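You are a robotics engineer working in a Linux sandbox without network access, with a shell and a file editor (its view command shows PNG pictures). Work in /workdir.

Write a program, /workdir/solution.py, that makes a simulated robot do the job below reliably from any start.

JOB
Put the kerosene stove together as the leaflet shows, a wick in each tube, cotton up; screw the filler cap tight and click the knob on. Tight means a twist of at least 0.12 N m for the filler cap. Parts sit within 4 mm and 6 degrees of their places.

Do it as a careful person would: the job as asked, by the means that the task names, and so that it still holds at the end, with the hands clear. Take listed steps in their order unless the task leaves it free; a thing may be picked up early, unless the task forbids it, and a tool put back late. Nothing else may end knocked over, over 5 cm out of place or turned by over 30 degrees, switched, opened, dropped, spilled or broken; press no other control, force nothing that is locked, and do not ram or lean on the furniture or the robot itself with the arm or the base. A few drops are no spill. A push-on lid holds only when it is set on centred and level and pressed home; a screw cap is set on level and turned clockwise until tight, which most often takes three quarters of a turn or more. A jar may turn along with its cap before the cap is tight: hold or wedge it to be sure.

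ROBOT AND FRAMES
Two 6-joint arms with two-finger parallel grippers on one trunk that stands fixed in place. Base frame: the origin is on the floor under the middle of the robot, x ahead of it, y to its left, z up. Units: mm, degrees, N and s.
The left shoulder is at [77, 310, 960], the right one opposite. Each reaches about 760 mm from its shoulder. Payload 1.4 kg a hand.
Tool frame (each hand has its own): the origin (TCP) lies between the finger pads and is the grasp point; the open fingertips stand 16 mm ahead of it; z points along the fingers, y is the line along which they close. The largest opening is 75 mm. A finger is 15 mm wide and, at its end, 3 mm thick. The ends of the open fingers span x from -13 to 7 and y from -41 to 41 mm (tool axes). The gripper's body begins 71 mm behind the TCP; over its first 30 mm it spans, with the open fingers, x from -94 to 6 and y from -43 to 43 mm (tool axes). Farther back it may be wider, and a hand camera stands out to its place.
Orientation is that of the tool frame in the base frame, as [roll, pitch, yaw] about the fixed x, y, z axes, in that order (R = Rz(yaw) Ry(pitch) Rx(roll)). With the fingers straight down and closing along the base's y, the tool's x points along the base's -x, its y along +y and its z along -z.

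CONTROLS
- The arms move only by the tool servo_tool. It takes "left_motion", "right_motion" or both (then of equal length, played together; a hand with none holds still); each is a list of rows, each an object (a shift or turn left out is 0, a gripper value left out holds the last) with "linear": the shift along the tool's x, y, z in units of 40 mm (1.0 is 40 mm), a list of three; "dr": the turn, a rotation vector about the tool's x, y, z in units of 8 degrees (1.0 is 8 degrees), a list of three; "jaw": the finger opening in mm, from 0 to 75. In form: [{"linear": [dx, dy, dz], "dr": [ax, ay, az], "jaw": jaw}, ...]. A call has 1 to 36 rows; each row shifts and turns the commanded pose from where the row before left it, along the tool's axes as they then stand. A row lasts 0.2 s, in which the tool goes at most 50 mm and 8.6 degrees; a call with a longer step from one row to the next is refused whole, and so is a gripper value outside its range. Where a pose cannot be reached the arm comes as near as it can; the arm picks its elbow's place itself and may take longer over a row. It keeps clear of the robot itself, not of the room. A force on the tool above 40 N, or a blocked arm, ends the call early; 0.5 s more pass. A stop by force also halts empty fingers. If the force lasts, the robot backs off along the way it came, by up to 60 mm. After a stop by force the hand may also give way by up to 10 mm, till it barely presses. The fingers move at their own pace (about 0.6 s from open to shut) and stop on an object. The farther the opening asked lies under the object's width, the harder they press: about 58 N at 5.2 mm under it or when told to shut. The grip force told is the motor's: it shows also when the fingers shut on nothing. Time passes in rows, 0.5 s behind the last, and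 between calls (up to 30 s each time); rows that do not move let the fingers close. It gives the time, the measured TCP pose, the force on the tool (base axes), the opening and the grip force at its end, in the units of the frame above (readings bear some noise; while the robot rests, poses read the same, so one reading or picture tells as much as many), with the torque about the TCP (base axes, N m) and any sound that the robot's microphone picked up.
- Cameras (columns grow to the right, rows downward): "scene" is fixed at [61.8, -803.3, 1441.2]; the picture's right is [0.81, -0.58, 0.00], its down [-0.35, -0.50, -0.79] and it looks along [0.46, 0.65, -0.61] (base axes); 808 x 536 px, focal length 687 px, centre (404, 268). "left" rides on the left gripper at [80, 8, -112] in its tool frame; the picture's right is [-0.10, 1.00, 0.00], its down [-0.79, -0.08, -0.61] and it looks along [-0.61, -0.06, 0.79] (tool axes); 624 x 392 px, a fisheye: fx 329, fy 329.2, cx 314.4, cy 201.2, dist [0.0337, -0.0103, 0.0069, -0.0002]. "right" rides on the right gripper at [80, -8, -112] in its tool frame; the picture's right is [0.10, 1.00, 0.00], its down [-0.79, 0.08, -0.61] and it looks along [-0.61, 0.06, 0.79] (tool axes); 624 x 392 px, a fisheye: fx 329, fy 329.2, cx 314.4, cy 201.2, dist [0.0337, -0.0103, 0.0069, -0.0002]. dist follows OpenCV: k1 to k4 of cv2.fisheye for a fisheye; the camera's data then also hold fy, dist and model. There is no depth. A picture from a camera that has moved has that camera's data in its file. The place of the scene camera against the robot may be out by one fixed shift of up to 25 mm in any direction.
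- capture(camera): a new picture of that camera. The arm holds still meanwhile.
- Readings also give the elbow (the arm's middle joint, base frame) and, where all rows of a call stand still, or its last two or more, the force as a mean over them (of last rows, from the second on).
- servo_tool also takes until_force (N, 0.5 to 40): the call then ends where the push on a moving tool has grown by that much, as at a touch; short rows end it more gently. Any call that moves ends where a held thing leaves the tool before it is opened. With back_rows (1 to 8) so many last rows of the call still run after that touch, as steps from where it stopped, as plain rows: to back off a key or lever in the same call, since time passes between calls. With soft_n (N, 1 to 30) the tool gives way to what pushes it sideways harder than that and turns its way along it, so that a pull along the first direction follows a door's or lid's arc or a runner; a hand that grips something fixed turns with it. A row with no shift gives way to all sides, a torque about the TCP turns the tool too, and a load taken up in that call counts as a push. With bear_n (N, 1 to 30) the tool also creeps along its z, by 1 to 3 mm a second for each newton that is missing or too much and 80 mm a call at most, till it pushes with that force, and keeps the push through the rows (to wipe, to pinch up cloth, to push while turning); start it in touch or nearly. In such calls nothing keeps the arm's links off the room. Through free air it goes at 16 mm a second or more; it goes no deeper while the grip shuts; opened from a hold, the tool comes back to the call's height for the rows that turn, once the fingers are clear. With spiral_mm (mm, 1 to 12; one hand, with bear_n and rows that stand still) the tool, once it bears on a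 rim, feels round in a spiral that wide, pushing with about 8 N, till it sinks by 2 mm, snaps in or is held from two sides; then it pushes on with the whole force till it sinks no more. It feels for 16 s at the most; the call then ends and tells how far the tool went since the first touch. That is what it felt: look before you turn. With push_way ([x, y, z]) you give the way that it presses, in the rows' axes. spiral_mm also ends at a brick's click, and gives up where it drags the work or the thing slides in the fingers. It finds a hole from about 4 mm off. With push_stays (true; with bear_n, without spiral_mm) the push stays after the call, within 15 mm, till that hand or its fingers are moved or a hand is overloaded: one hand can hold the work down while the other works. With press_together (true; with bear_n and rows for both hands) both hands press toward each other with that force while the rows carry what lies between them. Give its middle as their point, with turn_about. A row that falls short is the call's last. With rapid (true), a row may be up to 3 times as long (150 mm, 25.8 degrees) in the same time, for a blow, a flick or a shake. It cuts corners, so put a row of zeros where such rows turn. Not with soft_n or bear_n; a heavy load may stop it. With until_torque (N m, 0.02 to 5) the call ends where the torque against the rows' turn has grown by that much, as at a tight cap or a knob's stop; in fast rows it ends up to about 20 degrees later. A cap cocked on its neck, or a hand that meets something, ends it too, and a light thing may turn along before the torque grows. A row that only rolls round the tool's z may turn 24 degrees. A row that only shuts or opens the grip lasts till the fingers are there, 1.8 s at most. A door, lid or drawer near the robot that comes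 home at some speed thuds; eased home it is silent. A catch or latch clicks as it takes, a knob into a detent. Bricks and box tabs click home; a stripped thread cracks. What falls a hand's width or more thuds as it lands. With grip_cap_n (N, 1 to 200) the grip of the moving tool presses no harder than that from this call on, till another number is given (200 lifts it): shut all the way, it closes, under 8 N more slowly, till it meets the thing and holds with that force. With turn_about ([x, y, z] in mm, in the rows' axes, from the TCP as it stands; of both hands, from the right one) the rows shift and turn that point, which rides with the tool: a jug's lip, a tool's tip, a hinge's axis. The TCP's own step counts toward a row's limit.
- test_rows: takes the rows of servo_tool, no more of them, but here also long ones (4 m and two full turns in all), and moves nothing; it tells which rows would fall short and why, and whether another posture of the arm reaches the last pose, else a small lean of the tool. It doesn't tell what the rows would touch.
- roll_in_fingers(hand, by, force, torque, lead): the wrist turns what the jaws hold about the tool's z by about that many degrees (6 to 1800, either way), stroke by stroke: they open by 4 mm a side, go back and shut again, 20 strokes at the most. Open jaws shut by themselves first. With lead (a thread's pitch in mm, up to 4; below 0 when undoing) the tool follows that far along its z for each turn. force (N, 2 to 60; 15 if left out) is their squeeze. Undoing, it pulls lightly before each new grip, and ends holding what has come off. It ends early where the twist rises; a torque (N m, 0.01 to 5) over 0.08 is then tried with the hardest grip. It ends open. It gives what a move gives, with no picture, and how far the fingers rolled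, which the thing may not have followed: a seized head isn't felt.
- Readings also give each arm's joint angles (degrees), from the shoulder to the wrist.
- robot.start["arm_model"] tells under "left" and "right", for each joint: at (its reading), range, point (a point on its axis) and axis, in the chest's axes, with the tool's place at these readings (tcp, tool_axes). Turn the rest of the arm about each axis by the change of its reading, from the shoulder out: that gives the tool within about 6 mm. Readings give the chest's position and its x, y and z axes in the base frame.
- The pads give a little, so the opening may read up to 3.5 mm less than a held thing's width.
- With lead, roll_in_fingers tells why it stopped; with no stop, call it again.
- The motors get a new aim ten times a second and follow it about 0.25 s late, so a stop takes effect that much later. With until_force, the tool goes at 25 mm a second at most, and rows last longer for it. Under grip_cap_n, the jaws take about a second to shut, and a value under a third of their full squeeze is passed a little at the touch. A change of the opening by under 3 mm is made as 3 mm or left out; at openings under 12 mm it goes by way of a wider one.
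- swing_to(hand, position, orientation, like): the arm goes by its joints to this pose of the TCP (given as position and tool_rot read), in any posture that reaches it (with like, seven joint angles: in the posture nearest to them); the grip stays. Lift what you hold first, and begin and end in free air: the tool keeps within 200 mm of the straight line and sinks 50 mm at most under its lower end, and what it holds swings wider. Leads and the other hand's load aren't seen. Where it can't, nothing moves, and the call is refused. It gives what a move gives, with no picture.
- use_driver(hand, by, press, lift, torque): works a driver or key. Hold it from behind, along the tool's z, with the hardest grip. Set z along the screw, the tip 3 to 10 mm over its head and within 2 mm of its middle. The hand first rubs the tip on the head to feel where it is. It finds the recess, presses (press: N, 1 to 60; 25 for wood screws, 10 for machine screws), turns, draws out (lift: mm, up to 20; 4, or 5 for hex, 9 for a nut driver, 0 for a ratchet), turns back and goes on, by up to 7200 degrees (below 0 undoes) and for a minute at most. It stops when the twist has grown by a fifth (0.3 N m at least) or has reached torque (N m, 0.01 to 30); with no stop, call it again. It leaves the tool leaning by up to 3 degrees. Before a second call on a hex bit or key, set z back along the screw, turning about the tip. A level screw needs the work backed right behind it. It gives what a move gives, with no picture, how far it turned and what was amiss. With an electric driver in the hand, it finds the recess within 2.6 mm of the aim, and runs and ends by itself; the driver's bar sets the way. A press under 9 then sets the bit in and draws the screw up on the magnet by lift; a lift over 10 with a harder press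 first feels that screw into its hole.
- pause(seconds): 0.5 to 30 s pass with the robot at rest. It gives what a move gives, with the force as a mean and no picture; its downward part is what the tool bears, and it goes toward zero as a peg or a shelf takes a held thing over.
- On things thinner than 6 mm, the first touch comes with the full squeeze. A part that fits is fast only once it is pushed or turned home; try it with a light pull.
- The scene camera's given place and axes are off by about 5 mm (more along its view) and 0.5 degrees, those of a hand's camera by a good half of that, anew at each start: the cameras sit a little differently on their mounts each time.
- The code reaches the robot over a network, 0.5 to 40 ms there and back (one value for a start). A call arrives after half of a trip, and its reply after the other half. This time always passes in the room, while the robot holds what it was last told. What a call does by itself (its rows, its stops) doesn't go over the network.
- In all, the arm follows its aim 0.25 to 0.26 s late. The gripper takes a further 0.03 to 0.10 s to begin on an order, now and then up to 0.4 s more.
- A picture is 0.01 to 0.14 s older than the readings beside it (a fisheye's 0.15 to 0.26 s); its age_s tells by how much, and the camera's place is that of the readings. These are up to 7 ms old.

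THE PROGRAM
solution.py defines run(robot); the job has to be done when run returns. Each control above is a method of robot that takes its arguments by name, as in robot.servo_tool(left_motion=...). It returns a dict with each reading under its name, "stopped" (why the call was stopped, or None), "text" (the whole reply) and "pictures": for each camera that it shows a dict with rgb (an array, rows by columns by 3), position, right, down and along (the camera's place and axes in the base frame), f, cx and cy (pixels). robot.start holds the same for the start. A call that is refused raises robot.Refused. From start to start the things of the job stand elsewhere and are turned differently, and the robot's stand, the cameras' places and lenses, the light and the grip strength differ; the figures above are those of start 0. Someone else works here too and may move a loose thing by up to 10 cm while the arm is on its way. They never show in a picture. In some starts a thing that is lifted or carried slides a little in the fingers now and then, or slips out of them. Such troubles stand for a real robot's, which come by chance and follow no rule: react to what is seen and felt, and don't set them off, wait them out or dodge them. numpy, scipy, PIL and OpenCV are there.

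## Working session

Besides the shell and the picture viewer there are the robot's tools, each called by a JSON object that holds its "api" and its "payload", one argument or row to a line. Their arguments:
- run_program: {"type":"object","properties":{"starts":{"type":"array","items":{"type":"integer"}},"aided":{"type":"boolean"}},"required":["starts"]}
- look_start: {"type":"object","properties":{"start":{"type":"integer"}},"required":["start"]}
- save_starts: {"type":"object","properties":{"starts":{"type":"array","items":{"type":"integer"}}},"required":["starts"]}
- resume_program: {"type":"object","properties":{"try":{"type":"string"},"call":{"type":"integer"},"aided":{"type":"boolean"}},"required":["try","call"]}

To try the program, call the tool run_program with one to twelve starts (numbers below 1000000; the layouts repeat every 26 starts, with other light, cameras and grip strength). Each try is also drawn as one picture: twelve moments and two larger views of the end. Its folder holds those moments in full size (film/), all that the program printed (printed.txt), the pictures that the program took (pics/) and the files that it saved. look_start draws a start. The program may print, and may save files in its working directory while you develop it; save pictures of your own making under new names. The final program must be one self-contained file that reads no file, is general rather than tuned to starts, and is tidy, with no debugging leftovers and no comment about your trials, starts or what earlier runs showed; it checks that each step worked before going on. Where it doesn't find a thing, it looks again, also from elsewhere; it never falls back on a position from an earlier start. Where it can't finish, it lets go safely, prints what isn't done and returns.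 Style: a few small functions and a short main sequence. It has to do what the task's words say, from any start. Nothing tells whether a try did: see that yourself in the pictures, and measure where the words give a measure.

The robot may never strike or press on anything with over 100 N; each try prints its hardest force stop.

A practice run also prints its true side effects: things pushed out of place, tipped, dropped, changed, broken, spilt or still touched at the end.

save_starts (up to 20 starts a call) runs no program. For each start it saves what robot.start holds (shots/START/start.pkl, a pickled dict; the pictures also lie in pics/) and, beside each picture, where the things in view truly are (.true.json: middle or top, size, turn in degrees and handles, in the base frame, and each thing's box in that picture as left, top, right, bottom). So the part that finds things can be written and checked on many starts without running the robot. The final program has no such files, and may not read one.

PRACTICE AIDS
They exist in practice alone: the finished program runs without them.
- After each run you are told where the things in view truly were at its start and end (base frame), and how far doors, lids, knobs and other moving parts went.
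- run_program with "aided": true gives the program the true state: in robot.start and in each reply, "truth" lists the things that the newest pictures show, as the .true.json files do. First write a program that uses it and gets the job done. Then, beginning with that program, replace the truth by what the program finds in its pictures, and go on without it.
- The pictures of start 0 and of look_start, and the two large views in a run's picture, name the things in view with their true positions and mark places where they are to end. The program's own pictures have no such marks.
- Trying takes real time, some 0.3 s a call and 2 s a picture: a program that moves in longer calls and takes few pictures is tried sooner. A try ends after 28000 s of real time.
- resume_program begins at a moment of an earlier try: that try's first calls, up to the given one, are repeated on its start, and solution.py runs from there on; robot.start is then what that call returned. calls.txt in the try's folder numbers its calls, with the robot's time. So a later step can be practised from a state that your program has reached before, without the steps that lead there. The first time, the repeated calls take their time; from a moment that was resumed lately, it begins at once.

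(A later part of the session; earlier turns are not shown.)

```bash
cd /workdir && cat src/e_parts.py src/f_find.py src/g_plan.py
```

```text
# ---------------------------------------------------------------- parts

UPRIGHT = frame()
ROUND = spin(Z, np.arange(0, 360, 10))
HOVER = 40
PLAY = 10  # the fingers open this much wider than a part to leave it


def lying(shape):
    return frame((-shape.middle[2], 0, shape.rings[:, 2].max()), 90 * Y)


def flipped(shape):
    return frame(2 * shape.middle[2] * Z, 180 * X)


class Part(Thing):
    """A loose part: where it belongs, how it may lie about and how it is handled.

    Pads are the points (x, y, z, yaw) that it may be held at, best first. Stages are the heights over
    its seat at which it is lined up; from the height of drop it is let go. If it stays higher than
    snag, it has caught on something. Spins leave it as it is."""

    def __init__(self, world, name, shape, seat, pads, width, weight, stages, rests=(UPRIGHT,), spins=ROUND,
                 base=None, drop=0, snag=5, force=200):
        super().__init__(world, shape)
        self.name, self.seat, self.base, self.rests, self.spins = name, frame(seat), base or world.stove, rests, spins
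        self.weight, self.stages, self.drop, self.snag, self.force = weight, stages, drop, snag, force
        self.play, self.source, self.last = 16, None, None
        pads, leans = np.array(pads, float)[:, None], np.arange(-180, 180, 10)
        grips = spin(Z, pads[..., 3]) @ pointing(pads[..., :3], 0, leans)
        self.grips = (grips @ frame(np.outer((-PAD, -PAD - 3), Z))[:, None, None]).reshape(-1, 4, 4)
        self.dislike = grid((0, .5), .3 * np.arange(len(pads)), 0 * leans).sum(1)
        self.widths = np.full(len(self.grips), float(width))

    def allow_end_grips(self):
        ends = frame(self.shape.middle, np.outer((90, -90), X)) @ frame((-PAD - 3) * Z)
        self.grips, self.dislike = np.r_[self.grips, ends], np.r_[self.dislike, 1, 1]
        self.widths = np.r_[self.widths, [2 * self.shape.middle[2]] * 2]

    def choose(self, k):
        """Settles on a grip."""
        self.grip, self.width = self.grips[k], self.widths[k]

    def lose(self):
        self.last = self.place()
        self.put(None)

    def keep_way_up(self):
        """A sleeve looks the same from both ends. It is taken to lie as it last did, or as toppled off the board."""
        way = off_board(self.middle())[1] if self.last is None else self.last[:3, 2]
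        if self.shape in (INNER, OUTER, SHIELD) and tilt_of(self.pose) > 45 and self.pose[:3, 2] @ way < 0:
            self.pose = self.pose @ flipped(self.shape)

    def fits(self, opening):
        return max(.7, self.width - 3.5) < opening < self.width + 4


def stove_parts(world):
    """The parts in the leaflet's order."""
    cap = Part(world, 'filler cap', CAP, (*NECK, 90), [(0, 0, 12, 0)], 29, .3, (12,),
               (UPRIGHT, lying(CAP), flipped(CAP)), snag=3)
    knob = Part(world, 'knob', KNOB, (*PIN, 68), [(0, 0, z, 0) for z in (17, 21, 12)], 21.5, .1, (17,),
                (lying(KNOB), UPRIGHT, flipped(KNOB)))
    knob.allow_end_grips()
    wicks = [Part(world, f'wick {k + 1}', WICK, (*TUBES[tube], PAN_FLOOR), [(0, 0, 42, 0)], 9, 0, (32,),
                  (lying(WICK),), drop=10, force=25) for k, tube in enumerate((0, 7, 1, 6, 2, 5, 3, 4))]
    inner = Part(world, 'inner sleeve', INNER, PAN_FLOOR * Z, [(0, 0, z, 0) for z in (76, 68, 50)], 58, 1, (56, 32),
                 (UPRIGHT, lying(INNER)))
    spreader = Part(world, 'flame spreader', SPREADER, 80 * Z, [(0, 0, 26, 0)], 12.6, .3, (13,), base=inner)
    outer = Part(world, 'outer sleeve', OUTER, PAN_FLOOR * Z, [(0, 51.5, 86, 0)], 2.7, 1.5, (114, 56, 32))
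    shield = Part(world, 'heat shield', SHIELD, PAN_FLOOR * Z, [(0, 68.5, 102, 0)], 3.5, 2.5, (136, 40, 12))
    support = Part(world, 'pan support', SUPPORT, POST_SHOULDER * Z,
                   [(r, 0, 16, yaw) for r in (-50, 50) for yaw in (30, 90)], 3.5, 3.3, (17,), spins=ROUND[::12])
    return cap, knob, wicks, inner, spreader, outer, shield, support


# ---------------------------------------------------------------- finding things

CELL = 2
BALL = unit(np.random.default_rng(0).normal(size=(1000, 4)))[:, :3]
FIELD = np.arange(-300, 260, CELL), np.arange(-680, 620, CELL)


def off_board(spots):
    """How far spots lie outside the board's edge, and the way out."""
    faces = BOARD.blocks[1][0]
    faces = faces[abs(faces[:, 2]) < .5]
    gaps = spots[..., :2] @ faces[:, :2].T + faces[:, 3]
    return gaps.max(-1), faces[gaps.argmax(-1), :3]


def sightings(picture, shape, rests):
    """Where a shape may be, best first: (score, spot, rest), from round edges and patches of its paint."""
    world, found = picture.camera.world, []
    view = {thing: inv(picture.camera.place()) @ thing.place() for thing in world.found((world.board, world.table))}
    coarse = grid(*[np.arange(1.5, n, 4) for n in picture.rgb.shape[:2]])[:, ::-1]
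    free = np.isinf(cast(view, picture.rays(coarse))[0]).reshape(picture.rgb.shape[0] // 4, -1)
    free = cv2.resize(cv2.erode(np.float32(free), None), picture.rgb.shape[1::-1])
    own = np.max([likeness(picture.looks, paint) for paint in np.unique(shape.bands[:, 6]).astype(int)], 0)
    own = np.clip((own - np.max([likeness(picture.looks, paint) for paint in BACKGROUND], 0)) / 4, -.2, 1)
    layers = np.float32(np.dstack([picture.rgb, free, own]))
    radius, top = max(map(tuple, shape.rings[:, 2:]))
    u = np.arange(-(1.5 * radius // CELL), 1.5 * radius // CELL + 1) * CELL
    offset = np.add.outer(u, 1j * u)
    ring, disc = np.exp(-.5 * ((abs(offset) - radius) / CELL) ** 2), abs(offset) < radius
    ring, disc = ring / ring.sum() * np.exp(2j * np.angle(offset)), 1.4 * disc / disc.sum() - .9 / disc.size
    for rest, floor in product(rests, (0, TABLE_TOP)):
        cells = grid(*FIELD, [floor + (top if tilt_of(rest) < 45 else rest[2, 3] / (1 + (tilt_of(rest) > 135)))])
        cells = cells.reshape(len(FIELD[0]), -1, 3)
        pixels = picture.project(apply(inv(picture.camera.place()), cells))
        flat = cv2.remap(layers, np.float32(pixels), None, cv2.INTER_LINEAR)
        seen = flat[..., 3] * picture.holds(pixels)
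        along_x, along_y = np.gradient(flat[..., :3], axis=(0, 1))
        slope = along_x + 1j * along_y
        edge = seen * (slope ** 2).sum(2) / ((abs(slope) ** 2).sum(2) + 60)
        score = sum(cv2.filter2D(np.float32(image), -1, np.float32(kernel)) for image, kernel in
                    ((edge.real, ring.real), (edge.imag, ring.imag), (seen * flat[..., 4], disc)))
        outside = off_board(cells)[0]
        score *= (outside > 0) & (outside < 190) & (cells[..., 0] > TABLE_EDGE) if floor else (outside < radius)
        peaks = (score == cv2.dilate(score, np.ones((max(15, len(u) // 3 | 1),) * 2))) & (score > .2)
        found += [(value, spot * (1, 1, 0), rest) for value, spot in zip(score[peaks], cells[peaks])]
    return sorted(found, key=lambda lead: -lead[0])


def resting(shape, spot, rest):
    """Poses at a spot: on the board, on the table, or tipped over the board's edge."""
    outside, way = off_board(spot)
    reach = shape.rings[:, 2].max()
    poses = [raised(frame(spot) @ rest, z) for z, fits in ((0, outside < 6), (TABLE_TOP, outside > reach - 8)) if fits]
    if -12 < outside < reach + 8 and tilt_of(rest) < 45:
        sine = -TABLE_TOP / max(reach + max(outside, 0) - 2, 22)
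        foot = spot + (TABLE_TOP + reach * sine) * Z - way * sine * shape.middle[2]
        poses.append(frame(foot, np.cross(Z, way) * np.arcsin(sine) / RAD) @ rest)
    return poses


def patch(picture, thing, change=None):
    """The share of the thing that is in sight, and how well the picture has its paint there."""
    view = thing.world.view(picture.camera, change)
    pose = view.pop(thing)
    rays = unit(apply(pose, thing.shape.middle + thing.shape.radius * BALL))
    (depth, paint), (other, behind) = cast({thing: pose}, rays), cast(view, rays)
    pixels = picture.project(rays)
    shows, looks = (depth < other) & picture.holds(pixels), sample(picture.looks, pixels)
    gain = np.clip((likeness(looks, paint) - likeness(looks, behind)) / 4, -1, 1)
    return shows.sum() / (np.isfinite(depth).sum() + 1), gain[shows].sum() / (shows.sum() + 5)


def score(picture, part):
    """How well the part shows in the picture near its pose, how much outline speaks for it, and the fitted pose."""
    contour = part.world.match(picture, [part])
    share, paint = patch(picture, part, contour.change)
    return (contour.quality + .3 * paint) * min(1, share / .6), (contour.found - .4).sum(), part.place(contour.change)


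def unsure(part, pose, shift):
    """Spreads of a part that rests at about this pose."""
    tipped = 5 < tilt_of(pose) < 45
    return shift, shift, .5 + 2 * tipped, 5 * tipped, 5 * tipped, 10


def identify(picture, part, least):
    """Puts the part where the picture shows it best, or nowhere. Gives the score."""
    part.put(None)
    leads, fits = sightings(picture, part.shape, part.rests), []
    poses = [] if part.last is None else [part.last, part.base.place() @ part.seat]
    for rest in part.rests:
        yaws = range(0, 360, 30) if abs(tilt_of(rest) - 90) < 45 else range(0, 360 // len(part.spins), 20)
        spots = [spot for _, spot, own in leads if own is rest]
        spots = [spot for k, spot in enumerate(spots) if all(norm(spot - other) > 8 for other in spots[:k])]
        for spot, yaw in product(spots[:2 + (len(yaws) == 1)], yaws):
            poses += resting(part.shape, spot, spin(Z, yaw) @ rest)
    for pose in poses:
        part.put(pose, unsure(part, pose, 3 + min(part.shape.radius, 40) / 4))
        value, proof, fit = score(picture, part)
        fits.append((value - .04 * (5 < tilt_of(pose) < 45), proof, fit))
    least = max([least] + [fit[0] - .08 for fit in fits])
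    value, _, pose = max((fit for fit in fits if fit[0] > least), key=lambda fit: fit[1], default=(0, 0, None))
    part.put(pose, 0 if pose is None else unsure(part, pose, 2))
    return value


def view(world, points, distance):
    """A picture of some points from well above the board, by the arm that is better placed for it."""
    views = [(*vantage(arm, points, distance, 30, floor=165, skip=arm.other().body), arm) for arm in world.arms]
    cost, pose, arm = min(views, key=lambda option: option[0])
    if np.isinf(cost):
        raise Trouble('no place to look from')
    arm.other().park()
    arm.jaw = OPEN
    arm.travel(pose)
    return arm.glance()


def confirm(world, part, leads):
    """Looks at the leads from nearer, the best first, until two views agree on where the part is."""
    for _, spot in sorted(leads, key=lambda lead: -lead[0])[:3]:
        value = identify(view(world, spot + part.shape.radius * BALL[:60] * (.8, .8, .3), 280), part, .5)
        if value and any(value + other > 1.25 and norm(at - part.middle()) < 18 for other, at in leads):
            return part.keep_way_up()
        part.put(None)


def survey(world, parts, spots):
    """Looks round each spot for the parts, then makes sure of each."""
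    leads = {part: [] for part in parts}
    for spot in spots:
        picture = view(world, spot + grid((-120, -40, 40, 120), (-100, 0, 100), (10,)), 380)
        for part in parts:
            value = identify(picture, part, .45)
            leads[part] += [(value, part.middle())] if value else []
        for part in parts:
            part.put(None)
    for part in parts:
        confirm(world, part, leads[part])


def find(world, parts):
    """Looks for the parts: first near where they last were, then all over the board and beside it."""
    rounds = [[part.last[:3, 3] * (1, 1, 0)] for part in parts if part.last is not None] * 2
    rounds += [[(-80, y, 0) for y in (260, 20, -200, -420)], [(-40, y, 0) for y in (-520, -310, -100, 140, 380)]] * 2
    for spots in rounds:
        parts = [part for part in parts if part.pose is None]
        if parts:
            survey(world, parts, spots)


def stand_fits(picture):
    """Where the robot would stand if each green patch in the picture were the stove: (quality, pose)."""
    world, fits = picture.camera.world, []
    stand, leads = world.stand.pose, sightings(picture, STOVE, [UPRIGHT])
    world.stove.put(UPRIGHT, (1, 1, 0, 0, 0, .5))
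    for _, spot, _ in leads[:6]:
        pose = frame(-spot) @ stand
        for _ in range(2):
            world.stand.put(pose, (15, 15, 5, .2, .2, 2))
            contour = world.match(picture, [world.stove, world.board])
            pose = world.stand.place(contour.change)
        fits.append((contour.quality, pose))
    world.stand.put(stand)
    world.stove.put(None)
    return fits


def find_stove(world):
    """Calibrates the cameras on the fingers, and learns from the stove where the robot stands."""
    for swing in (-20, -35, -5):
        fits = []
        for arm in sorted(world.arms, key=lambda arm: -abs(arm.reading[1, 3])):
            arm.travel(arm.pose_at((swing, -12, 2, 84, 0, 0)))
            picture = arm.look()
            world.see([picture], arm.fingers)
            fits += [(*fit, arm) for fit in stand_fits(picture) if fit[0] > .45]
        if fits:
            _, pose, arm = max(fits, key=lambda fit: fit[0])
            world.stand.put(pose, (8, 8, 3, .2, .2, 1))
            world.stove.put(UPRIGHT, (1, 1, 0, 0, 0, .5))
            return arm.glance(), arm.other().glance()
    raise Trouble('not found: stove')


# ---------------------------------------------------------------- choosing postures

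def strain(arm, tools, rise, jaw, skip=(), easy=(), least=2):
    """How awkward it is to come straight down onto each of these tool poses; infinite if it can't be done."""
    joints = arm.joints_for(np.array([raised(tools, h) for h in np.linspace(0, rise, 4 if rise else 1)]))
    slack = arm.slack(joints).min(0)
    gap = np.where(slack > 3, FAR, 0)
    for stage in joints:
        ok = gap > least
        if ok.any():
            gap[ok] = np.minimum(gap[ok], arm.clearance(stage[ok], np.broadcast_to(jaw, ok.shape)[ok], None, skip, easy))
    posture = (((joints[0] - (0, 20, 0, 45, 0, 0)) / 110) ** 2).sum(-1)
    return np.where(gap > least, 12 / np.maximum(slack, 1) + 12 / np.maximum(gap, 1) + posture, np.inf)


def vantage(arm, points, distance, slant, rise=0, floor=0, skip=()):
    """The cost and the tool pose of a clear view of the points, from about so far and so far off the vertical."""
    world, mount, rng = arm.world, arm.camera.pose, arm.world.rng
    yaw, lean, below, far = rng.uniform((-130, -15, 12, .9), (130, 60, 30, 1.2), (500, 4)).T
    sight = mount[:3, 3] + (far * distance)[:, None] * np.c_[-np.sin(below * RAD), 0 * below, np.cos(below * RAD)]
    tools = pointing(points.mean(0), yaw, lean) @ frame(-sight)
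    cost = strain(arm, tools, rise, OPEN, skip, least=30) + ((lean + below - slant) / 20) ** 2 + 3 * far
    cost[tools[:, 2, 3] < floor] = np.inf
    own, best = world.view(arm.camera), np.argsort(cost)[:30]
    for k in best[np.isfinite(cost[best])]:
        eye = inv(tools[k] @ mount)
        view = {thing: pose if thing in arm.body else eye @ arm.camera.place() @ pose
                for thing, pose in own.items() if thing not in skip}
        seen = apply(eye, points)
        framed = abs(seen[:, :2]) < seen[:, 2:] * (1.1, .62)
        cost[k] += 8 * np.mean(~framed.all(1) | (cast(view, unit(seen))[0] < norm(seen, axis=1) - 3))
    k = best[cost[best].argmin()]
    return cost[k], tools[k]


def hidden(part, places):
    """Whether something other than the arms stands between the part and each of these places."""
    world, rays = part.world, places - part.middle()
    view = {thing: frame(-part.middle()) @ thing.place() for thing in world.found([part, *world.moving()])}
    return cast(view, unit(rays))[0] < norm(rays, axis=1)


def grip_costs(arm, part, pose, seated=False):
    """The cost of each of a part's grips under each of its spins, were it at this pose."""
    world, tools = arm.world, pose @ part.spins[:, None] @ part.grips
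    lean, roll = np.arctan2(-tools[..., 2, 0], -tools[..., 2, 2]) / RAD, tools[..., 2, 1] / RAD
    cost, ok = np.full(lean.shape, np.inf), (abs(lean) < 66) & (abs(roll) < 25)
    jaw = np.broadcast_to(np.minimum(OPEN, part.widths + (PLAY if seated else part.play)), ok.shape)
    part.put(pose)
    cost[ok] = strain(arm, raised(tools[ok], part.drop * seated), part.stages[0] + 15 if seated else HOVER,
                      jaw[ok], arm.other().body, (part, world.board, world.table))
    if not seated:
        cost[ok] += 12 * hidden(part, (tools[ok] @ arm.camera.pose)[:, :3, 3] - 15 * Z)
    return cost + ((lean - 10) / 30) ** 2 + (roll / 10) ** 2 + part.dislike


def way_station(world, part):
    """A pose, chosen by chance, in which the part could rest on a free patch of the board."""
    poses = (frame(world.rng.uniform((-190, -380, 0), (-20, 60, 0), (20, 3)), world.rng.uniform(0, 360) * Z)
             @ part.rests[world.rng.integers(len(part.rests))])
    poses = poses[off_board(poses[:, :3, 3])[0] < -part.shape.radius]
    skip = [part, world.board, world.table, *world.moving()]
    return poses[world.clearance(apply(poses[:, None], bunches(part.shape.skin(8))), 0, skip).argmax()]


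def plan(world, part):
    """The next move of a part toward its seat: the arm, the part's poses at both ends, and whether it is the last.

    Where no grip serves at both ends, the way leads over other resting poses on the board."""
    start = part.place()
    for part.play in (16, 8):
        poses, options = [start, part.base.place() @ part.seat], []
        for patience in range(22, 60, 6):
            options += [[grip_costs(arm, part, pose, k == 1) for arm in world.arms]
                        for k, pose in enumerate(poses) if k >= len(options)]
            costs = np.min(options, 2)
            moves = (costs[:, None] + costs).reshape(len(poses), len(poses), -1)
            total, before = dijkstra(moves.min(2) + 6, indices=1, return_predecessors=True)
            if total[0] < patience:
                to = before[0]
                k, g = np.unravel_index(moves[0, to].argmin(), costs.shape[1:])
                part.choose(g)
                return world.arms[k], *(poses[i] @ part.spins[options[i][k][:, g].argmin()] for i in (0, to)), to == 1
            poses += [way_station(world, part) for _ in range(8 * np.isfinite(costs[0]).any())]
    part.put(start, 1)
    raise Trouble(f'no grip for the {part.name}')


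def plan_strokes(world, part):
    """The arm and the angle for the longest easy clockwise strokes round a part."""
    pose = part.place()
    costs = np.array([grip_costs(arm, part, pose) for arm in world.arms])
    arcs = np.maximum.accumulate([np.roll(costs, steps, 1) for steps in range(13)])[2:]
    arcs += 40 / np.arange(2, 13)[:, None, None, None]
    steps, k, first, g = np.unravel_index(arcs.argmin(), arcs.shape)
    part.put(pose @ part.spins[first], (1, 1, 2, 1, 1, 0))
    if np.isinf(arcs.min()):
        raise Trouble(f'no room to turn the {part.name}')
    part.choose(g)
    return world.arms[k], 10 * (steps + 2)
```

```bash
cd /workdir && cat src/h_move.py src/i_main.py
```

```text
# ---------------------------------------------------------------- moving parts

SLIP = 3, .3, 3, 1, 6, 1  # spreads of a slide in the fingers


def approach(arm, part):
    """Brings the open fingers round the part, making sure on the way that it is still there."""
    world, was = arm.world, part.middle()
    arm.other().park()
    arm.jaw = min(OPEN, part.width + part.play)
    arm.travel(raised(part.place() @ part.grip, HOVER))
    for height in (12, 0, 0):
        picture = arm.glance()
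        part.loosen((abs(tilt_of(part.place()) - 90) < 30) * np.array((1, 1, 0, 0, 0, 1)))
        quality, = world.see([picture], [part], unsure(part, part.place(), 8))
        if quality + .3 * patch(picture, part)[1] < .4 or norm(part.middle() - was) > 12:
            leave(arm, part, f'the {part.name} is not where it was')
        goal = raised(part.place() @ part.grip, height)
        if norm((arm.place() - goal)[:3, 3]) > 1.5:
            arm.slide(goal)
            arm.settle(goal, 1.2)


def leave(arm, part, why):
    """Draws the open hand straight up off a part that has to be looked for again."""
    rise = (part.place() @ part.grip)[2, 3] + HOVER - arm.place()[2, 3]
    part.lose()
    arm.grip(min(OPEN, part.width + part.play))
    arm.slide(raised(arm.place(), rise))
    raise Trouble(why)


def pick(arm, part):
    approach(arm, part)
    miss = untwist(inv(arm.place()) @ part.place() @ part.grip)
    arm.grip(0, part.force)
    if not part.fits(arm.width):
        leave(arm, part, f'the grip on the {part.name} failed')
    arm.load, part.source, arm.world.clicked = part, part.place(), False
    part.put(twist(miss * (1, 0, 1, 0, 1, 0)) @ inv(part.grip), (.7, .3, .7, .7, 1.5, .7), arm)
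    arm.slide(raised(arm.place(), HOVER))
    examine([arm], part)


def examine(eyes, part):
    """Looks how the part sits in the hand."""
    world, pictures = part.world, [eye.glance() for eye in eyes]
    part.loosen(np.divide(SLIP, 8) * (len(eyes) - 1))
    if part.base is not world.stove:
        world.see(pictures, [part.base])
    world.see(pictures, [part], SLIP)


def onlookers(arm, part, goal):
    """Brings the other hand's camera to where it sees the part go in. Gives the arms that can look."""
    reach = part.shape.rings[:, 2].max()
    rings = np.array([part.place(), raised(goal, part.stages[-1])])[:, None] @ ROUND[::3]
    points = apply(rings, np.array([(reach + 2, 0, 0), (reach + 2, 0, 12)])).reshape(-1, 3)
    cost, pose = vantage(arm.other(), points, 280 + reach / 2, 60, part.stages[0] + 15)
    if np.isfinite(cost):
        arm.other().jaw = OPEN
        arm.other().travel(pose)
    return [arm.other(), arm] if np.isfinite(cost) else [arm]


def insert(arm, part, goal):
    """Lines the part up over its seat, stage by stage, and lowers it; where it catches, tries again."""
    world, goal = arm.world, inv(part.base.place()) @ goal

    def tool(height, aside=(0, 0, 0)):
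        return frame(aside) @ raised(part.base.place() @ goal, height) @ inv(part.pose)

    def miss(height):
        return (part.place() - raised(part.base.place() @ goal, height))[:3, 3]
    arm.travel(tool(part.stages[0] + 15))
    eyes = onlookers(arm, part, part.base.place() @ goal)
    examine(eyes, part)
    for attempt in range(5):
        for height in part.stages[-1 if attempt else 0:]:
            arm.slide(tool(height))
            for _ in range(4):
                arm.settle(tool(height), .6)
                examine(eyes, part)
                if norm(miss(height)[:2]) < (.9 if height == part.stages[-1] else 2):
                    break
        aside = np.r_[world.rng.normal(0, 1.2, 2), 0] * (attempt > 1)
        arm.slide(tool(part.drop - 3, aside), 4)
        examine(eyes, part)
        if miss(part.drop)[2] < part.snag:
            return eyes
    arm.slide(tool(part.stages[0] + 15))
    raise Trouble(f'the {part.name} does not go in')


def let_go(arm, pose, spreads=0, carrier=None):
    """Opens the hand and lifts it off its load, which is then taken to rest at this pose."""
    part = arm.load
    arm.grip(min(OPEN, part.width + PLAY))
    arm.load = None
    part.put(pose, spreads, carrier)
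    arm.slide(raised(arm.place(), HOVER))


def set_down(arm, part, goal):
    """Rests the part on the board, to be taken again in another grip."""
    arm.travel(raised(goal, HOVER) @ inv(part.pose))
    for height in (20, 6, -1):
        examine([arm], part)
        arm.slide(raised(goal, height) @ inv(part.pose), 5)
        arm.settle(raised(goal, height) @ inv(part.pose), 1 if height > 0 else 3)
    let_go(arm, goal, unsure(part, goal, 2))


def seated(eyes, part):
    """Whether the pictures show the part in its place."""
    quality = max(part.world.see([eye.glance() for eye in eyes], [part], (3, 3, 8, 3, 3, 0)))
    off = inv(part.seat) @ part.pose
    shift = apply(off, part.shape.middle)[0] - part.shape.middle
    return quality > .35 and norm(shift[:2]) < 4 and shift[2] < part.snag and tilt_of(off) < 6


def move(world, part):
    """Moves a part one step toward its seat."""
    find(world, [part])
    if part.pose is None:
        raise Trouble(f'the {part.name} is not to be seen')
    arm, pose, goal, final = plan(world, part)
    part.put(pose, unsure(part, pose, 2))
    pick(arm, part)
    if not final:
        return set_down(arm, part, goal)
    eyes = insert(arm, part, goal)
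    let_go(arm, part.seat, 1, part.base)
    done = seated(eyes, part)
    arm.other().park()
    if not done:
        part.put(part.place(), 2)
        raise Trouble(f'the {part.name} is not in its place')


def retreat(world):
    """Puts back what a hand still holds, opens both hands and parks them, the last to come first."""
    for arm in (world.mover, world.mover.other()):
        part = arm.load
        arm.send([], rest=4)
        if part and part.fits(arm.width):
            set_down(arm, part, part.source)
        if part:
            part.lose()
        arm.load = None
        arm.grip(min(OPEN, arm.width + PLAY))
        arm.park()


# ---------------------------------------------------------------- the job

def tighten(world, cap):
    """Runs the cap down in a grip that slips before the stove turns, then pulls it tight in a hard one."""
    arm, angle = plan_strokes(world, cap)
    approach(arm, cap)
    yaw, snug = untwist(inv(world.stove.place()) @ cap.place())[5], False

    def tool(turned):
        return world.stove.place() @ frame((*NECK, height), np.multiply.outer(yaw - turned, Z)) @ cap.grip
    for _ in range(1800 // angle):
        height = np.clip(cap.place()[2, 3] - .5, NECK_SHOULDER, cap.seat[2, 3])
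        force, step, stroke, limit = (200, 1, 20, .32) if snug else (22, 40, angle, .15)
        arm.settle(tool(0), 1)
        arm.grip(0, force)
        for turned in np.array_split(np.linspace(0, stroke, stroke // min(step, 6) + 1)[1:], -(-stroke // step)):
            arm.glide(arm.joints_for(tool(turned)), push=2)
            resists = arm.reply[arm.side + '_wrist_torque'][2] > limit
            if resists:
                break
        arm.grip(cap.width + PLAY)
        cap.loosen((.3, .3, 1, .3, .3, 0))
        world.see([arm.glance()], [cap])
        if snug and resists:
            break
        snug = resists
        arm.glide(arm.joints_for(tool(np.linspace(turned[-1], 0, stroke // 7 + 2))))
    arm.slide(raised(arm.place(), HOVER))
    cap.put(inv(world.stove.place()) @ cap.place(), 1, world.stove)
    if not (snug and resists and cap.pose[2, 3] < NECK_SHOULDER + 3):
        raise Trouble('the filler cap is not tight')


def press(world, knob):
    """Pushes the knob down with the shut fingertips, harder and harder, until it snaps on."""
    leans = np.arange(10, 41, 5)
    tips = ROUND[:, None] @ pointing(knob.shape.rings[-1, 3] * Z, 0, leans) @ frame((-6, 0, -16))
    costs = np.array([strain(arm, knob.place() @ tips.reshape(-1, 4, 4), HOVER, 40, [*arm.other().body, knob])
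                      for arm in world.arms]).reshape(2, -1, len(leans)) + ((leans - 10) / 10) ** 2
    k, *best = np.unravel_index(costs.argmin(), costs.shape)
    arm, tip = world.arms[k], knob.seat @ tips[tuple(best)]
    arm.other().park()
    arm.jaw = 40
    arm.travel(raised(world.stove.place() @ tip, HOVER))
    arm.glance()
    arm.slide(raised(world.stove.place() @ tip, 10))
    arm.glance()
    arm.grip(0)
    arm.settle(raised(world.stove.place() @ tip, 10))
    arm.slide(world.stove.place() @ tip, 3)
    for force in range(4, 36, 4):
        arm.glide(arm.joints_for(world.stove.place() @ tip[None]), push=force)
        if world.clicked:
            break
    arm.glide(np.array([arm.joints] * 4), push=np.linspace(force, 0, 5)[1:])
    arm.slide(raised(arm.place(), HOVER))
    arm.grip(40)
    if not world.clicked:
        if not seated([arm], knob):
            knob.lose()
        raise Trouble('the knob has not clicked on')


def install(world, part, finish=None):
    """Brings a part to its seat and finishes it there; after trouble, starts over from where it is."""
    for attempt in range(8):
        try:
            if attempt:
                retreat(world)
            for _ in range(5):
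                if part.carrier is not part.base:
                    move(world, part)
            if part.carrier is part.base:
                return finish and finish(world, part)
        except Trouble as trouble:
            print(f'{trouble}; trying again')
            part.dislike += world.rng.uniform(0, 2, len(part.dislike))
    raise Trouble(f'gave up on the {part.name}')


def run(robot):
    world = World()
    world.stand.put(frame((-450, 0, -752)))
    world.arms = [Arm(robot, world, side) for side in ('left', 'right')]
    cap, knob, wicks, inner, spreader, outer, shield, support = stove_parts(world)
    to_do = [cap, knob, *wicks, inner, spreader, outer, shield, support]
    try:
        find_stove(world)
        for wick, cup in zip(wicks, CUPS):
            wick.put(frame((*cup, 0)), .3)
        find(world, [shield, support, knob, cap, outer, inner, spreader])
        while to_do:
            install(world, to_do[0], {cap: tighten, knob: press}.get(to_do[0]))
            to_do.pop(0)
    except (Trouble, robot.Refused) as trouble:
        print(f'{trouble}. Not done: ' + ', '.join(part.name for part in to_do))
    try:
        retreat(world)
    except (Trouble, robot.Refused) as trouble:
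        print(f'{trouble}; the hands may not be clear')
```

```bash
cd /workdir && for f in xlog.py xrun.py fake.py rp.py dev.py ed.py lg.sh sm.sh; do echo "#### $f"; cat $f; done
```

```text
#### xlog.py

# ================= development logging
import pickle, time, builtins, functools, traceback
np.set_printoptions(precision=1, suppress=True, linewidth=200)
_out = open('log.txt', 'w'); _t0 = time.time()
def log(*a): builtins.print(*a, file=_out, flush=True)
def print(*a): builtins.print(*a); log('PRINT', *a)
class G_: robot = None; world = None; pic = None; cs = []; n = 0; S = None; LOG = []
def notes(r): return [l for l in r['text'].split('\n') if not l.startswith(('left_', 'right_', 'chest', 'clock')) and 'joints allow' not in l]
class Spy:
    def __init__(s, robot): s.r = robot; s.start = robot.start; s.truth = robot.start.get('truth'); s.n = 0; s.last = None; s.Refused = robot.Refused; G_.robot = s
    def capture(s, camera):
        c = s.r.capture(camera=camera); s.n += 1; s.truth = c.get('truth'); s.last = dict(c['pictures'][camera]); return c
    def __getattr__(s, k):
        def f(**kw):
            s.n += 1; r = getattr(s.r, k)(**kw)
            if r.get('stopped') or notes(r): log('   NOTE call', s.n, r['stopped'], notes(r), *([r['left_joint angles'], r['right_joint angles']] if r['stopped'] else []))
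            return r
        return f
def nm(t): return getattr(t, 'name', None) or {id(STOVE): 'stove', id(BOARD): 'board'}.get(id(t.shape), 'finger')
def flush_pic():
    if G_.cs: cv2.imwrite(f'o{G_.n:03d}.jpg', overlay(G_.cs[0], 2, None, G_.cs[1:]), [1, 70])
    G_.cs = []
_look = Arm.look
def look_(a):
    flush_pic(); p = _look(a); G_.n += 1; G_.world = a.world; G_.fresh = a; return p
Arm.look = look_
def terr(part):
    if not G_.robot.truth or not hasattr(part, 'name') or G_.S is None: return ''
    key = part.name.split()[-1] if not part.name.startswith('wick') else 'wick'
    key = {'sleeve': part.name.split()[0]}.get(key, key)
    m = part.middle(); m = apply(inv(part.world.stove.place()), m)[0] if norm(m[:2]) < 135 else m
    c = [(np.array(t['centre']) - G_.S - m, t['tilt']) for t in G_.robot.truth if key in t['name']]
    if not c: return ''
    e, t = min(c, key=lambda c: norm(c[0])); return f'true{e} t{t}/{tilt_of(part.place()):.0f}'
_see = World.see; _match = World.match
def match_(w, *a, **k):
    c = _match(w, *a, **k); G_.ms.append(c); return c
G_.ms = []; World.match = match_
def see_(w, p, things, *a, **k):
    G_.ms = []; b = things[0].place(); pb = things[0].pose; arm = p.camera.carrier; ab = arm.place(); q = _see(w, p, things, *a, **k)
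    c = [m for m in G_.ms if m.quality == q][0]; G_.cs.append(c)
    if things[0] is w.stove:
        d = G_.robot.last; d.update(h=arm.side, jaw=arm.width, truth=G_.robot.truth, tool=arm.place(), cam=arm.camera.place(), n=G_.n, things={nm(t): t.place() for t in w.found() if hasattr(t, 'name') or t is w.stove}); d['rgb'] = None; d['call'] = G_.robot.n; G_.LOG.append(d)
        if q < .5 or c is not G_.ms[0]: log(f'    p{G_.n} c{G_.robot.n} {arm.side} stove', *[f'{m.quality:.2f}' for m in G_.ms], untwist(inv(ab) @ arm.place()), untwist(w.stove.place()))
    else: log(f'    p{G_.n} c{G_.robot.n} {arm.side[0]} {nm(things[0])}', *[f'{m.quality:.2f}' for m in G_.ms], 'd', untwist(inv(pb) @ things[0].pose), 'at', things[0].middle(), terr(things[0]))
    return q
World.see = see_; KEEP = True
def traced(name, show=lambda r, *a: ''):
    f = globals()[name]
    def g(*a, **k):
        t = time.time(); log(f'> {name} c{G_.robot.n}', *[nm(x) for x in a if isinstance(x, Thing)], *[x.side for x in a if isinstance(x, Arm)])
        r = f(*a, **k); s = show(r, *a)
        if not isinstance(s, str) or s: log(f'< {name} {time.time() - t:.1f}s', s)
        return r
    globals()[name] = g
def lean_of(T): return f'(yaw {np.arctan2(-T[0,1],T[1,1])/RAD:.0f} lean {np.arctan2(-T[2,0],-T[2,2])/RAD:.0f})'
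traced('plan', lambda r, w, p: f'{r[0].side} pick{lean_of(r[1] @ p.grip)} place{lean_of(r[2] @ p.grip)} pad {(p.grip @ frame(PAD * Z))[:3, 3]} w {p.width}+{p.play} final {r[3]} {r[2][:3, 3]}')
traced('pick', lambda r, arm, *a: f'width {arm.width} force {arm.reply[arm.side + "_finger_force"]}')
traced('insert', lambda r, arm, part, g: f'eyes {len(r)} at {untwist(inv(g) @ part.place())}')
traced('seated', lambda r, e, part: f'{r} {untwist(inv(part.seat) @ part.pose)}')
traced('set_down'); traced('find', lambda *a: 'ok'); traced('find_stove', lambda r, w: -w.stand.pose[:3, 3])
_identify = identify
def identify(picture, part, least):
    v = _identify(picture, part, least)
    if part.pose is not None:
        G_.cs.append(_match(part.world, picture, [part]))
        log(f'    p{G_.n} identify {part.name} {v:.2f}', part.middle(), terr(part))
    return v
def state(a, tag=''):
    r = a.reply
    log(f'  [{tag}] c{a.robot.n} p', a.place()[:3, 3], 'lead', a.solve(a.order) - a.joints, 'F', r[a.side + '_force'], 'T', r[a.side + '_wrist_torque'], 'w', a.width, r[a.side + '_finger_force'])
def origin(robot):
    wk = [t['centre'] for t in robot.start.get('truth') or () if t['name'] == 'stove wick']
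    if wk: G_.S = np.array([wk[0][0] + 160, min(x[1] for x in wk) - 69, 752.]); log('S', G_.S, len(wk))
def guarded(body):
    def run(robot):
        origin(robot)
        try: body(Spy(robot))
        except Exception: log(traceback.format_exc()); raise
        finally: flush_pic(); pickle.dump(G_.LOG, open('log.pkl', 'wb')); log(f'END {time.time() - _t0:.0f}s cpu {time.process_time():.0f}s calls {G_.robot.n} pics {G_.n}')
    return run
def adopt(parts):
    for t in G_.robot.truth or ():
        for part in parts:
            key = {'sleeve': part.name.split()[0]}.get(part.name.split()[-1], part.name.split()[-1])
            if key in t['name'] and part.pose is None:
                part.put(frame(np.array(t['centre']) - G_.S, (t['yaw'] + 90 * (key == 'support')) * Z) @ spin(Y, t['tilt']) @ frame(-part.shape.middle), (1, 1, 0, 0, 0, 0))
#### xrun.py
traced('tighten', lambda r, w, c: f'{c.pose[:3, 3]} {untwist(w.stove.place())}'); traced('press', lambda *a: 'ok'); traced('retreat')
_glide = Arm.glide
def glide_(a, joints, push=0, **k):
    _glide(a, joints, push, **k)
    if np.any(push): _out.write(f' [{a.reply[a.side + "_wrist_torque"][2]}]' if np.all(np.equal(push, 2)) else f' F{a.reply[a.side + "_force"][2]}z{a.place()[2, 3]:.0f}')
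Arm.glide = glide_
run = guarded(run)
#### fake.py
"""ideal offline robot without vision: checks planning on all layouts.  python3 fake.py 0 1 2 ..."""
import sys, pickle, json, time, os
import core
from core import *
np.set_printoptions(precision=1, suppress=True, linewidth=200)
class Fake:
    Refused = RuntimeError
    def __init__(s, n):
        s.start = pickle.load(open(f'shots/{n}/start.pkl', 'rb')); s.r = {k: v for k, v in s.start.items() if k != 'pictures'}; s.n = 0; s.want = 0
        s.pose = {h: frame(s.r[h + '_position'], Rotation.from_euler('xyz', s.r[h + '_tool_rot'], degrees=True).as_rotvec(degrees=True)) for h in ('left', 'right')}
        s.truth = {}
        for c in ('scene', 'left', 'right'):
            for t in json.load(open(f'shots/{n}/pics/000_{c}.true.json'))['things']: s.truth[t['name'] + (str(t['centre'][1]) if 'wick' in t['name'] else '')] = t
    def servo_tool(s, **k):
        s.n += 1
        for h in ('left', 'right'):
            for row in k.get(h + '_motion', ()):
                s.pose[h] = s.pose[h] @ frame(np.multiply(row['linear'], 40), np.multiply(row['dr'], 8)); s.r[h + '_gripper_width'] = max(row['jaw'], s.want)
            s.r[h + '_position'] = s.pose[h][:3, 3]; s.r[h + '_tool_rot'] = Rotation.from_matrix(s.pose[h][:3, :3]).as_euler('xyz', degrees=True)
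        return dict(s.r, stopped=None, text='snap')
core.Arm.glance = core.Arm.look = lambda a: None; core.World.see = lambda *a, **k: 1.; core.patch = lambda *a: (1, 1)
core.Arm.bend = lambda a, j, *r, **k: 0 * j; core.FRICTION = 0
def lean_of(T): return f'({np.arctan2(-T[0,1],T[1,1])/RAD:.0f},{np.arctan2(-T[2,0],-T[2,2])/RAD:.0f})'
_plan = core.plan; _on = core.onlookers
def plan_(world, part):
    t = time.time(); r0 = _plan(world, part); r = (r0[0], part.grip, *r0[1:]); world.arms[0].robot.want = part.width
    if VERB or not part.name.startswith('wick'): print(f' {part.name.split()[0]}:{r[0].side[0]}{lean_of(r[2] @ r[1])}{lean_of(r[3] @ r[1])}' + ('' if r[4] else '*') + 'E' * int(abs(r[1][2, 1]) > .7) + (f'[{time.time() - t:.0f}s]' if time.time() - t > 3 else '') + '~' * (part.play < 10), end='')
    return r0
def on_(*a):
    r = _on(*a)
    if len(r) < 2: print('!blind', end='')
    return r
core.plan = plan_; core.onlookers = on_; VERB = os.environ.get('V')
def setup(n):
    robot = Fake(n); T = robot.truth; wk = [t['centre'] for k, t in T.items() if 'wick' in k]
    sx = wk[0][0] + 160; sy = [y for y in range(-180, 21, 50) if all(abs((c[1] - y - 69) % 38) < 1 and 0 <= c[1] - y - 69 < 270 for c in wk)][0]; S = np.array([sx, sy, 752.])
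    world = World(); world.stand.put(frame(-S)); world.stove.put(frame())
    world.arms = [Arm(robot, world, s) for s in ('left', 'right')]
    cap, knob, wicks, *rest = stove_parts(world)
    for wick, cup in zip(wicks, CUPS): wick.put(frame((*cup, 0)))
    for part in (cap, knob, *rest):
        key = {'sleeve': part.name.split()[0]}.get(part.name.split()[-1], part.name.split()[-1]); t = [t for k, t in T.items() if key in k][0]
        if 5 < t['tilt'] < 45: part.put([p for p in resting(part.shape, (np.array(t['centre']) - S) * (1, 1, 0), frame()) if tilt_of(p) > 3][0])
        else: part.put(frame(np.array(t['centre']) - S, (t['yaw'] + 90 * (key == 'support')) * Z) @ spin(Y, t['tilt']) @ frame(-part.shape.middle))
    if os.environ.get('FLIP'): knob.put(frame(knob.middle()) @ spin(Z, 180) @ frame(-knob.middle()) @ knob.pose)
    for arm in sorted(world.arms, key=lambda arm: -abs(arm.reading[1, 3])): arm.travel(arm.pose_at(PEERING))
    return robot, world, [cap, knob, *wicks, *rest]
if __name__ == '__main__':
    only = os.environ.get('P')
    for n in sys.argv[1:]:
        t0 = time.time(); print(n, end=':'); robot, world, parts = setup(n)
        for part in parts:
            if only and not any(o in part.name for o in only.split(',')):
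                if os.environ.get('STOP') and parts.index(part) > 1: break
                part.put(part.seat, 0, part.base); continue
            try:
                for _ in range(4):
                    if part.carrier is not part.base: core.move(world, part)
                if part is parts[0]: a, ang = plan_strokes(world, part); g = part.grip; print(f' turn:{a.side[0]}{lean_of(part.place() @ g)}{ang}', end=''); robot.r.update(left_wrist_torque=[0, 0, 1], right_wrist_torque=[0, 0, 1]); part.put(frame((*NECK, 84))); core.tighten(world, part)
                if part is parts[1]: world.clicked = True; robot.want = 0; core.press(world, part)
            except Trouble as e:
                print(f' ##{part.name}: {e}', end=''); part.put(part.seat, 0, part.base)
                for a in world.arms: a.load = None
        print(f' | {time.time() - t0:.0f}s {robot.n} calls', flush=True)
#### rp.py
"""offline replay of logged pictures: scene(run, n) -> picture, world, parts"""
from core import *
import pickle, glob, json, sys, time
from tools import sheet
exec(open('dev.py').read())
np.set_printoptions(precision=2, suppress=True, linewidth=170)
class R_: start = pickle.load(open('shots/0/start.pkl', 'rb'))
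_L = {}
def files(run): return sorted(glob.glob(f'runs/{run}/pics/*_*t.png'), key=lambda f: int(f.split('/')[-1].split('_')[0]))
def logs(run):
    if run not in _L: _L[run] = {d['n']: d for d in pickle.load(open(f'runs/{run}/log.pkl', 'rb'))}
    return _L[run]
def raw(run, n):
    f = files(run)[n + 1]; d = json.load(open(f[:-3] + 'json')); d['rgb'] = np.ascontiguousarray(cv2.imread(f)[..., ::-1]); return d, f.split('_')[-1][:-4]
class Fixed(Arm):
    def place(s, change=None): return s.at if change is None else s.at @ twist(change[s.free])
    def gain(s):
        rows = np.zeros((6, len(s.world.state))); rows[:, s.free] = adjoint(s.at); return rows
def scene(run, n, keep=True):
    d = dict(logs(run)[n]); d['rgb'] = raw(run, n)[0]['rgb']
    w = World(); w.stand.put(frame((-450, 0, -752))); a = Fixed(R_, w, d['h']); a.at = d['tool']; a.free = w.reserve((.4, .4, .4, .1, .1, .1)); w.arms = [a]
    a.camera.put(inv(d['tool']) @ d['cam'], 0, a); a.forearm.put(None); w.stand.pose = None
    a.width = d['jaw']; a.fingers[0].pose, a.fingers[1].pose = frame(np.outer((.5, -.5), a.width * Y))
    w.stove.put(d['things']['stove']); c, k, ws, *rest = stove_parts(w); P = {p.name.split()[0] if p not in ws else p.name: p for p in (c, k, *ws, *rest)}
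    for p in P.values():
        if p.name in d['things'] and keep: p.put(d['things'][p.name])
    return Picture(d, a.camera), w, P
def origin_of(run):
    return np.array([float(x) for x in open(f'runs/{run}/log.txt').readline().strip()[3:].split(']')[0].split()])
def truth(run, n, key):
    return [(np.array(t['centre']) - origin_of(run), t['tilt'], t['yaw']) for t in logs(run)[n]['truth'] if key in t['name']]
#### dev.py
def overlay(c, s=2, box=None, more=()):
    im = cv2.resize(np.uint8(255*(c.picture.rgb[..., ::-1]/255.)**.8), None, fx=s, fy=s, interpolation=cv2.INTER_CUBIC)
    for k in (c, *more):
        g = getattr(k, 'found', np.ones(len(k.pixels)))
        for uv, f, cl in zip(k.pixels, g, k.clear):
            cv2.circle(im, tuple(np.int32(((uv+.5)*s-.5)*16)), 13, ((255, 0, 0) if f > .5 else (0, 0, 255)) if cl else (0, 200, 0), -1, cv2.LINE_AA, 4)
    im = im[::-1, ::-1]
    if box: im = im[box[1]*s:box[3]*s, box[0]*s:box[2]*s]
    return np.ascontiguousarray(im)
def sd(world, thing): return np.sqrt(np.maximum(np.diag(world.cov)[thing.slot], 0))
#### ed.py
import glob
def path(f): return f if '.' in f else glob.glob(f'/workdir/src/{f}*')[0]
def sub(f, *pairs):
    f = path(f); s = open(f).read()
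    for a, b in zip(pairs[::2], pairs[1::2]):
        assert a in s, (f, a)
        s = s.replace(a, b)
    open(f, 'w').write(s)
def between(f, a, b, new):
    f = path(f); s = open(f).read(); i = s.index(a); j = s.index(b, i) if b else len(s)
    open(f, 'w').write(s[:i] + new + s[j:])
#### lg.sh
#!/bin/sh
d=${1:-$(ls -d runs/* | tail -1)}; sed -E 's/np.float64//g; s/array//g; s/  */ /g; s/\[ /[/g; s/ \]/]/g; s/-0\. /0 /g; s/\.([] ])/\1/g' $d/log.txt | cut -c1-250
#### sm.sh
#!/bin/sh
# short summary of runs
for d in "$@"; do echo "== $d"; ./lg.sh $d | awk '/^< plan/{s=$4 " " $6 "," $8 " " $10 "," $12} /^> plan/{n=$4 $5} /^< seated/{print n, s, $4, $5,$6,$7,$8,$9,$10} /PRINT|NOTE|END|Error|tighten [0-9]/{print}' | tr -d '()' | cut -c1-170; done
```

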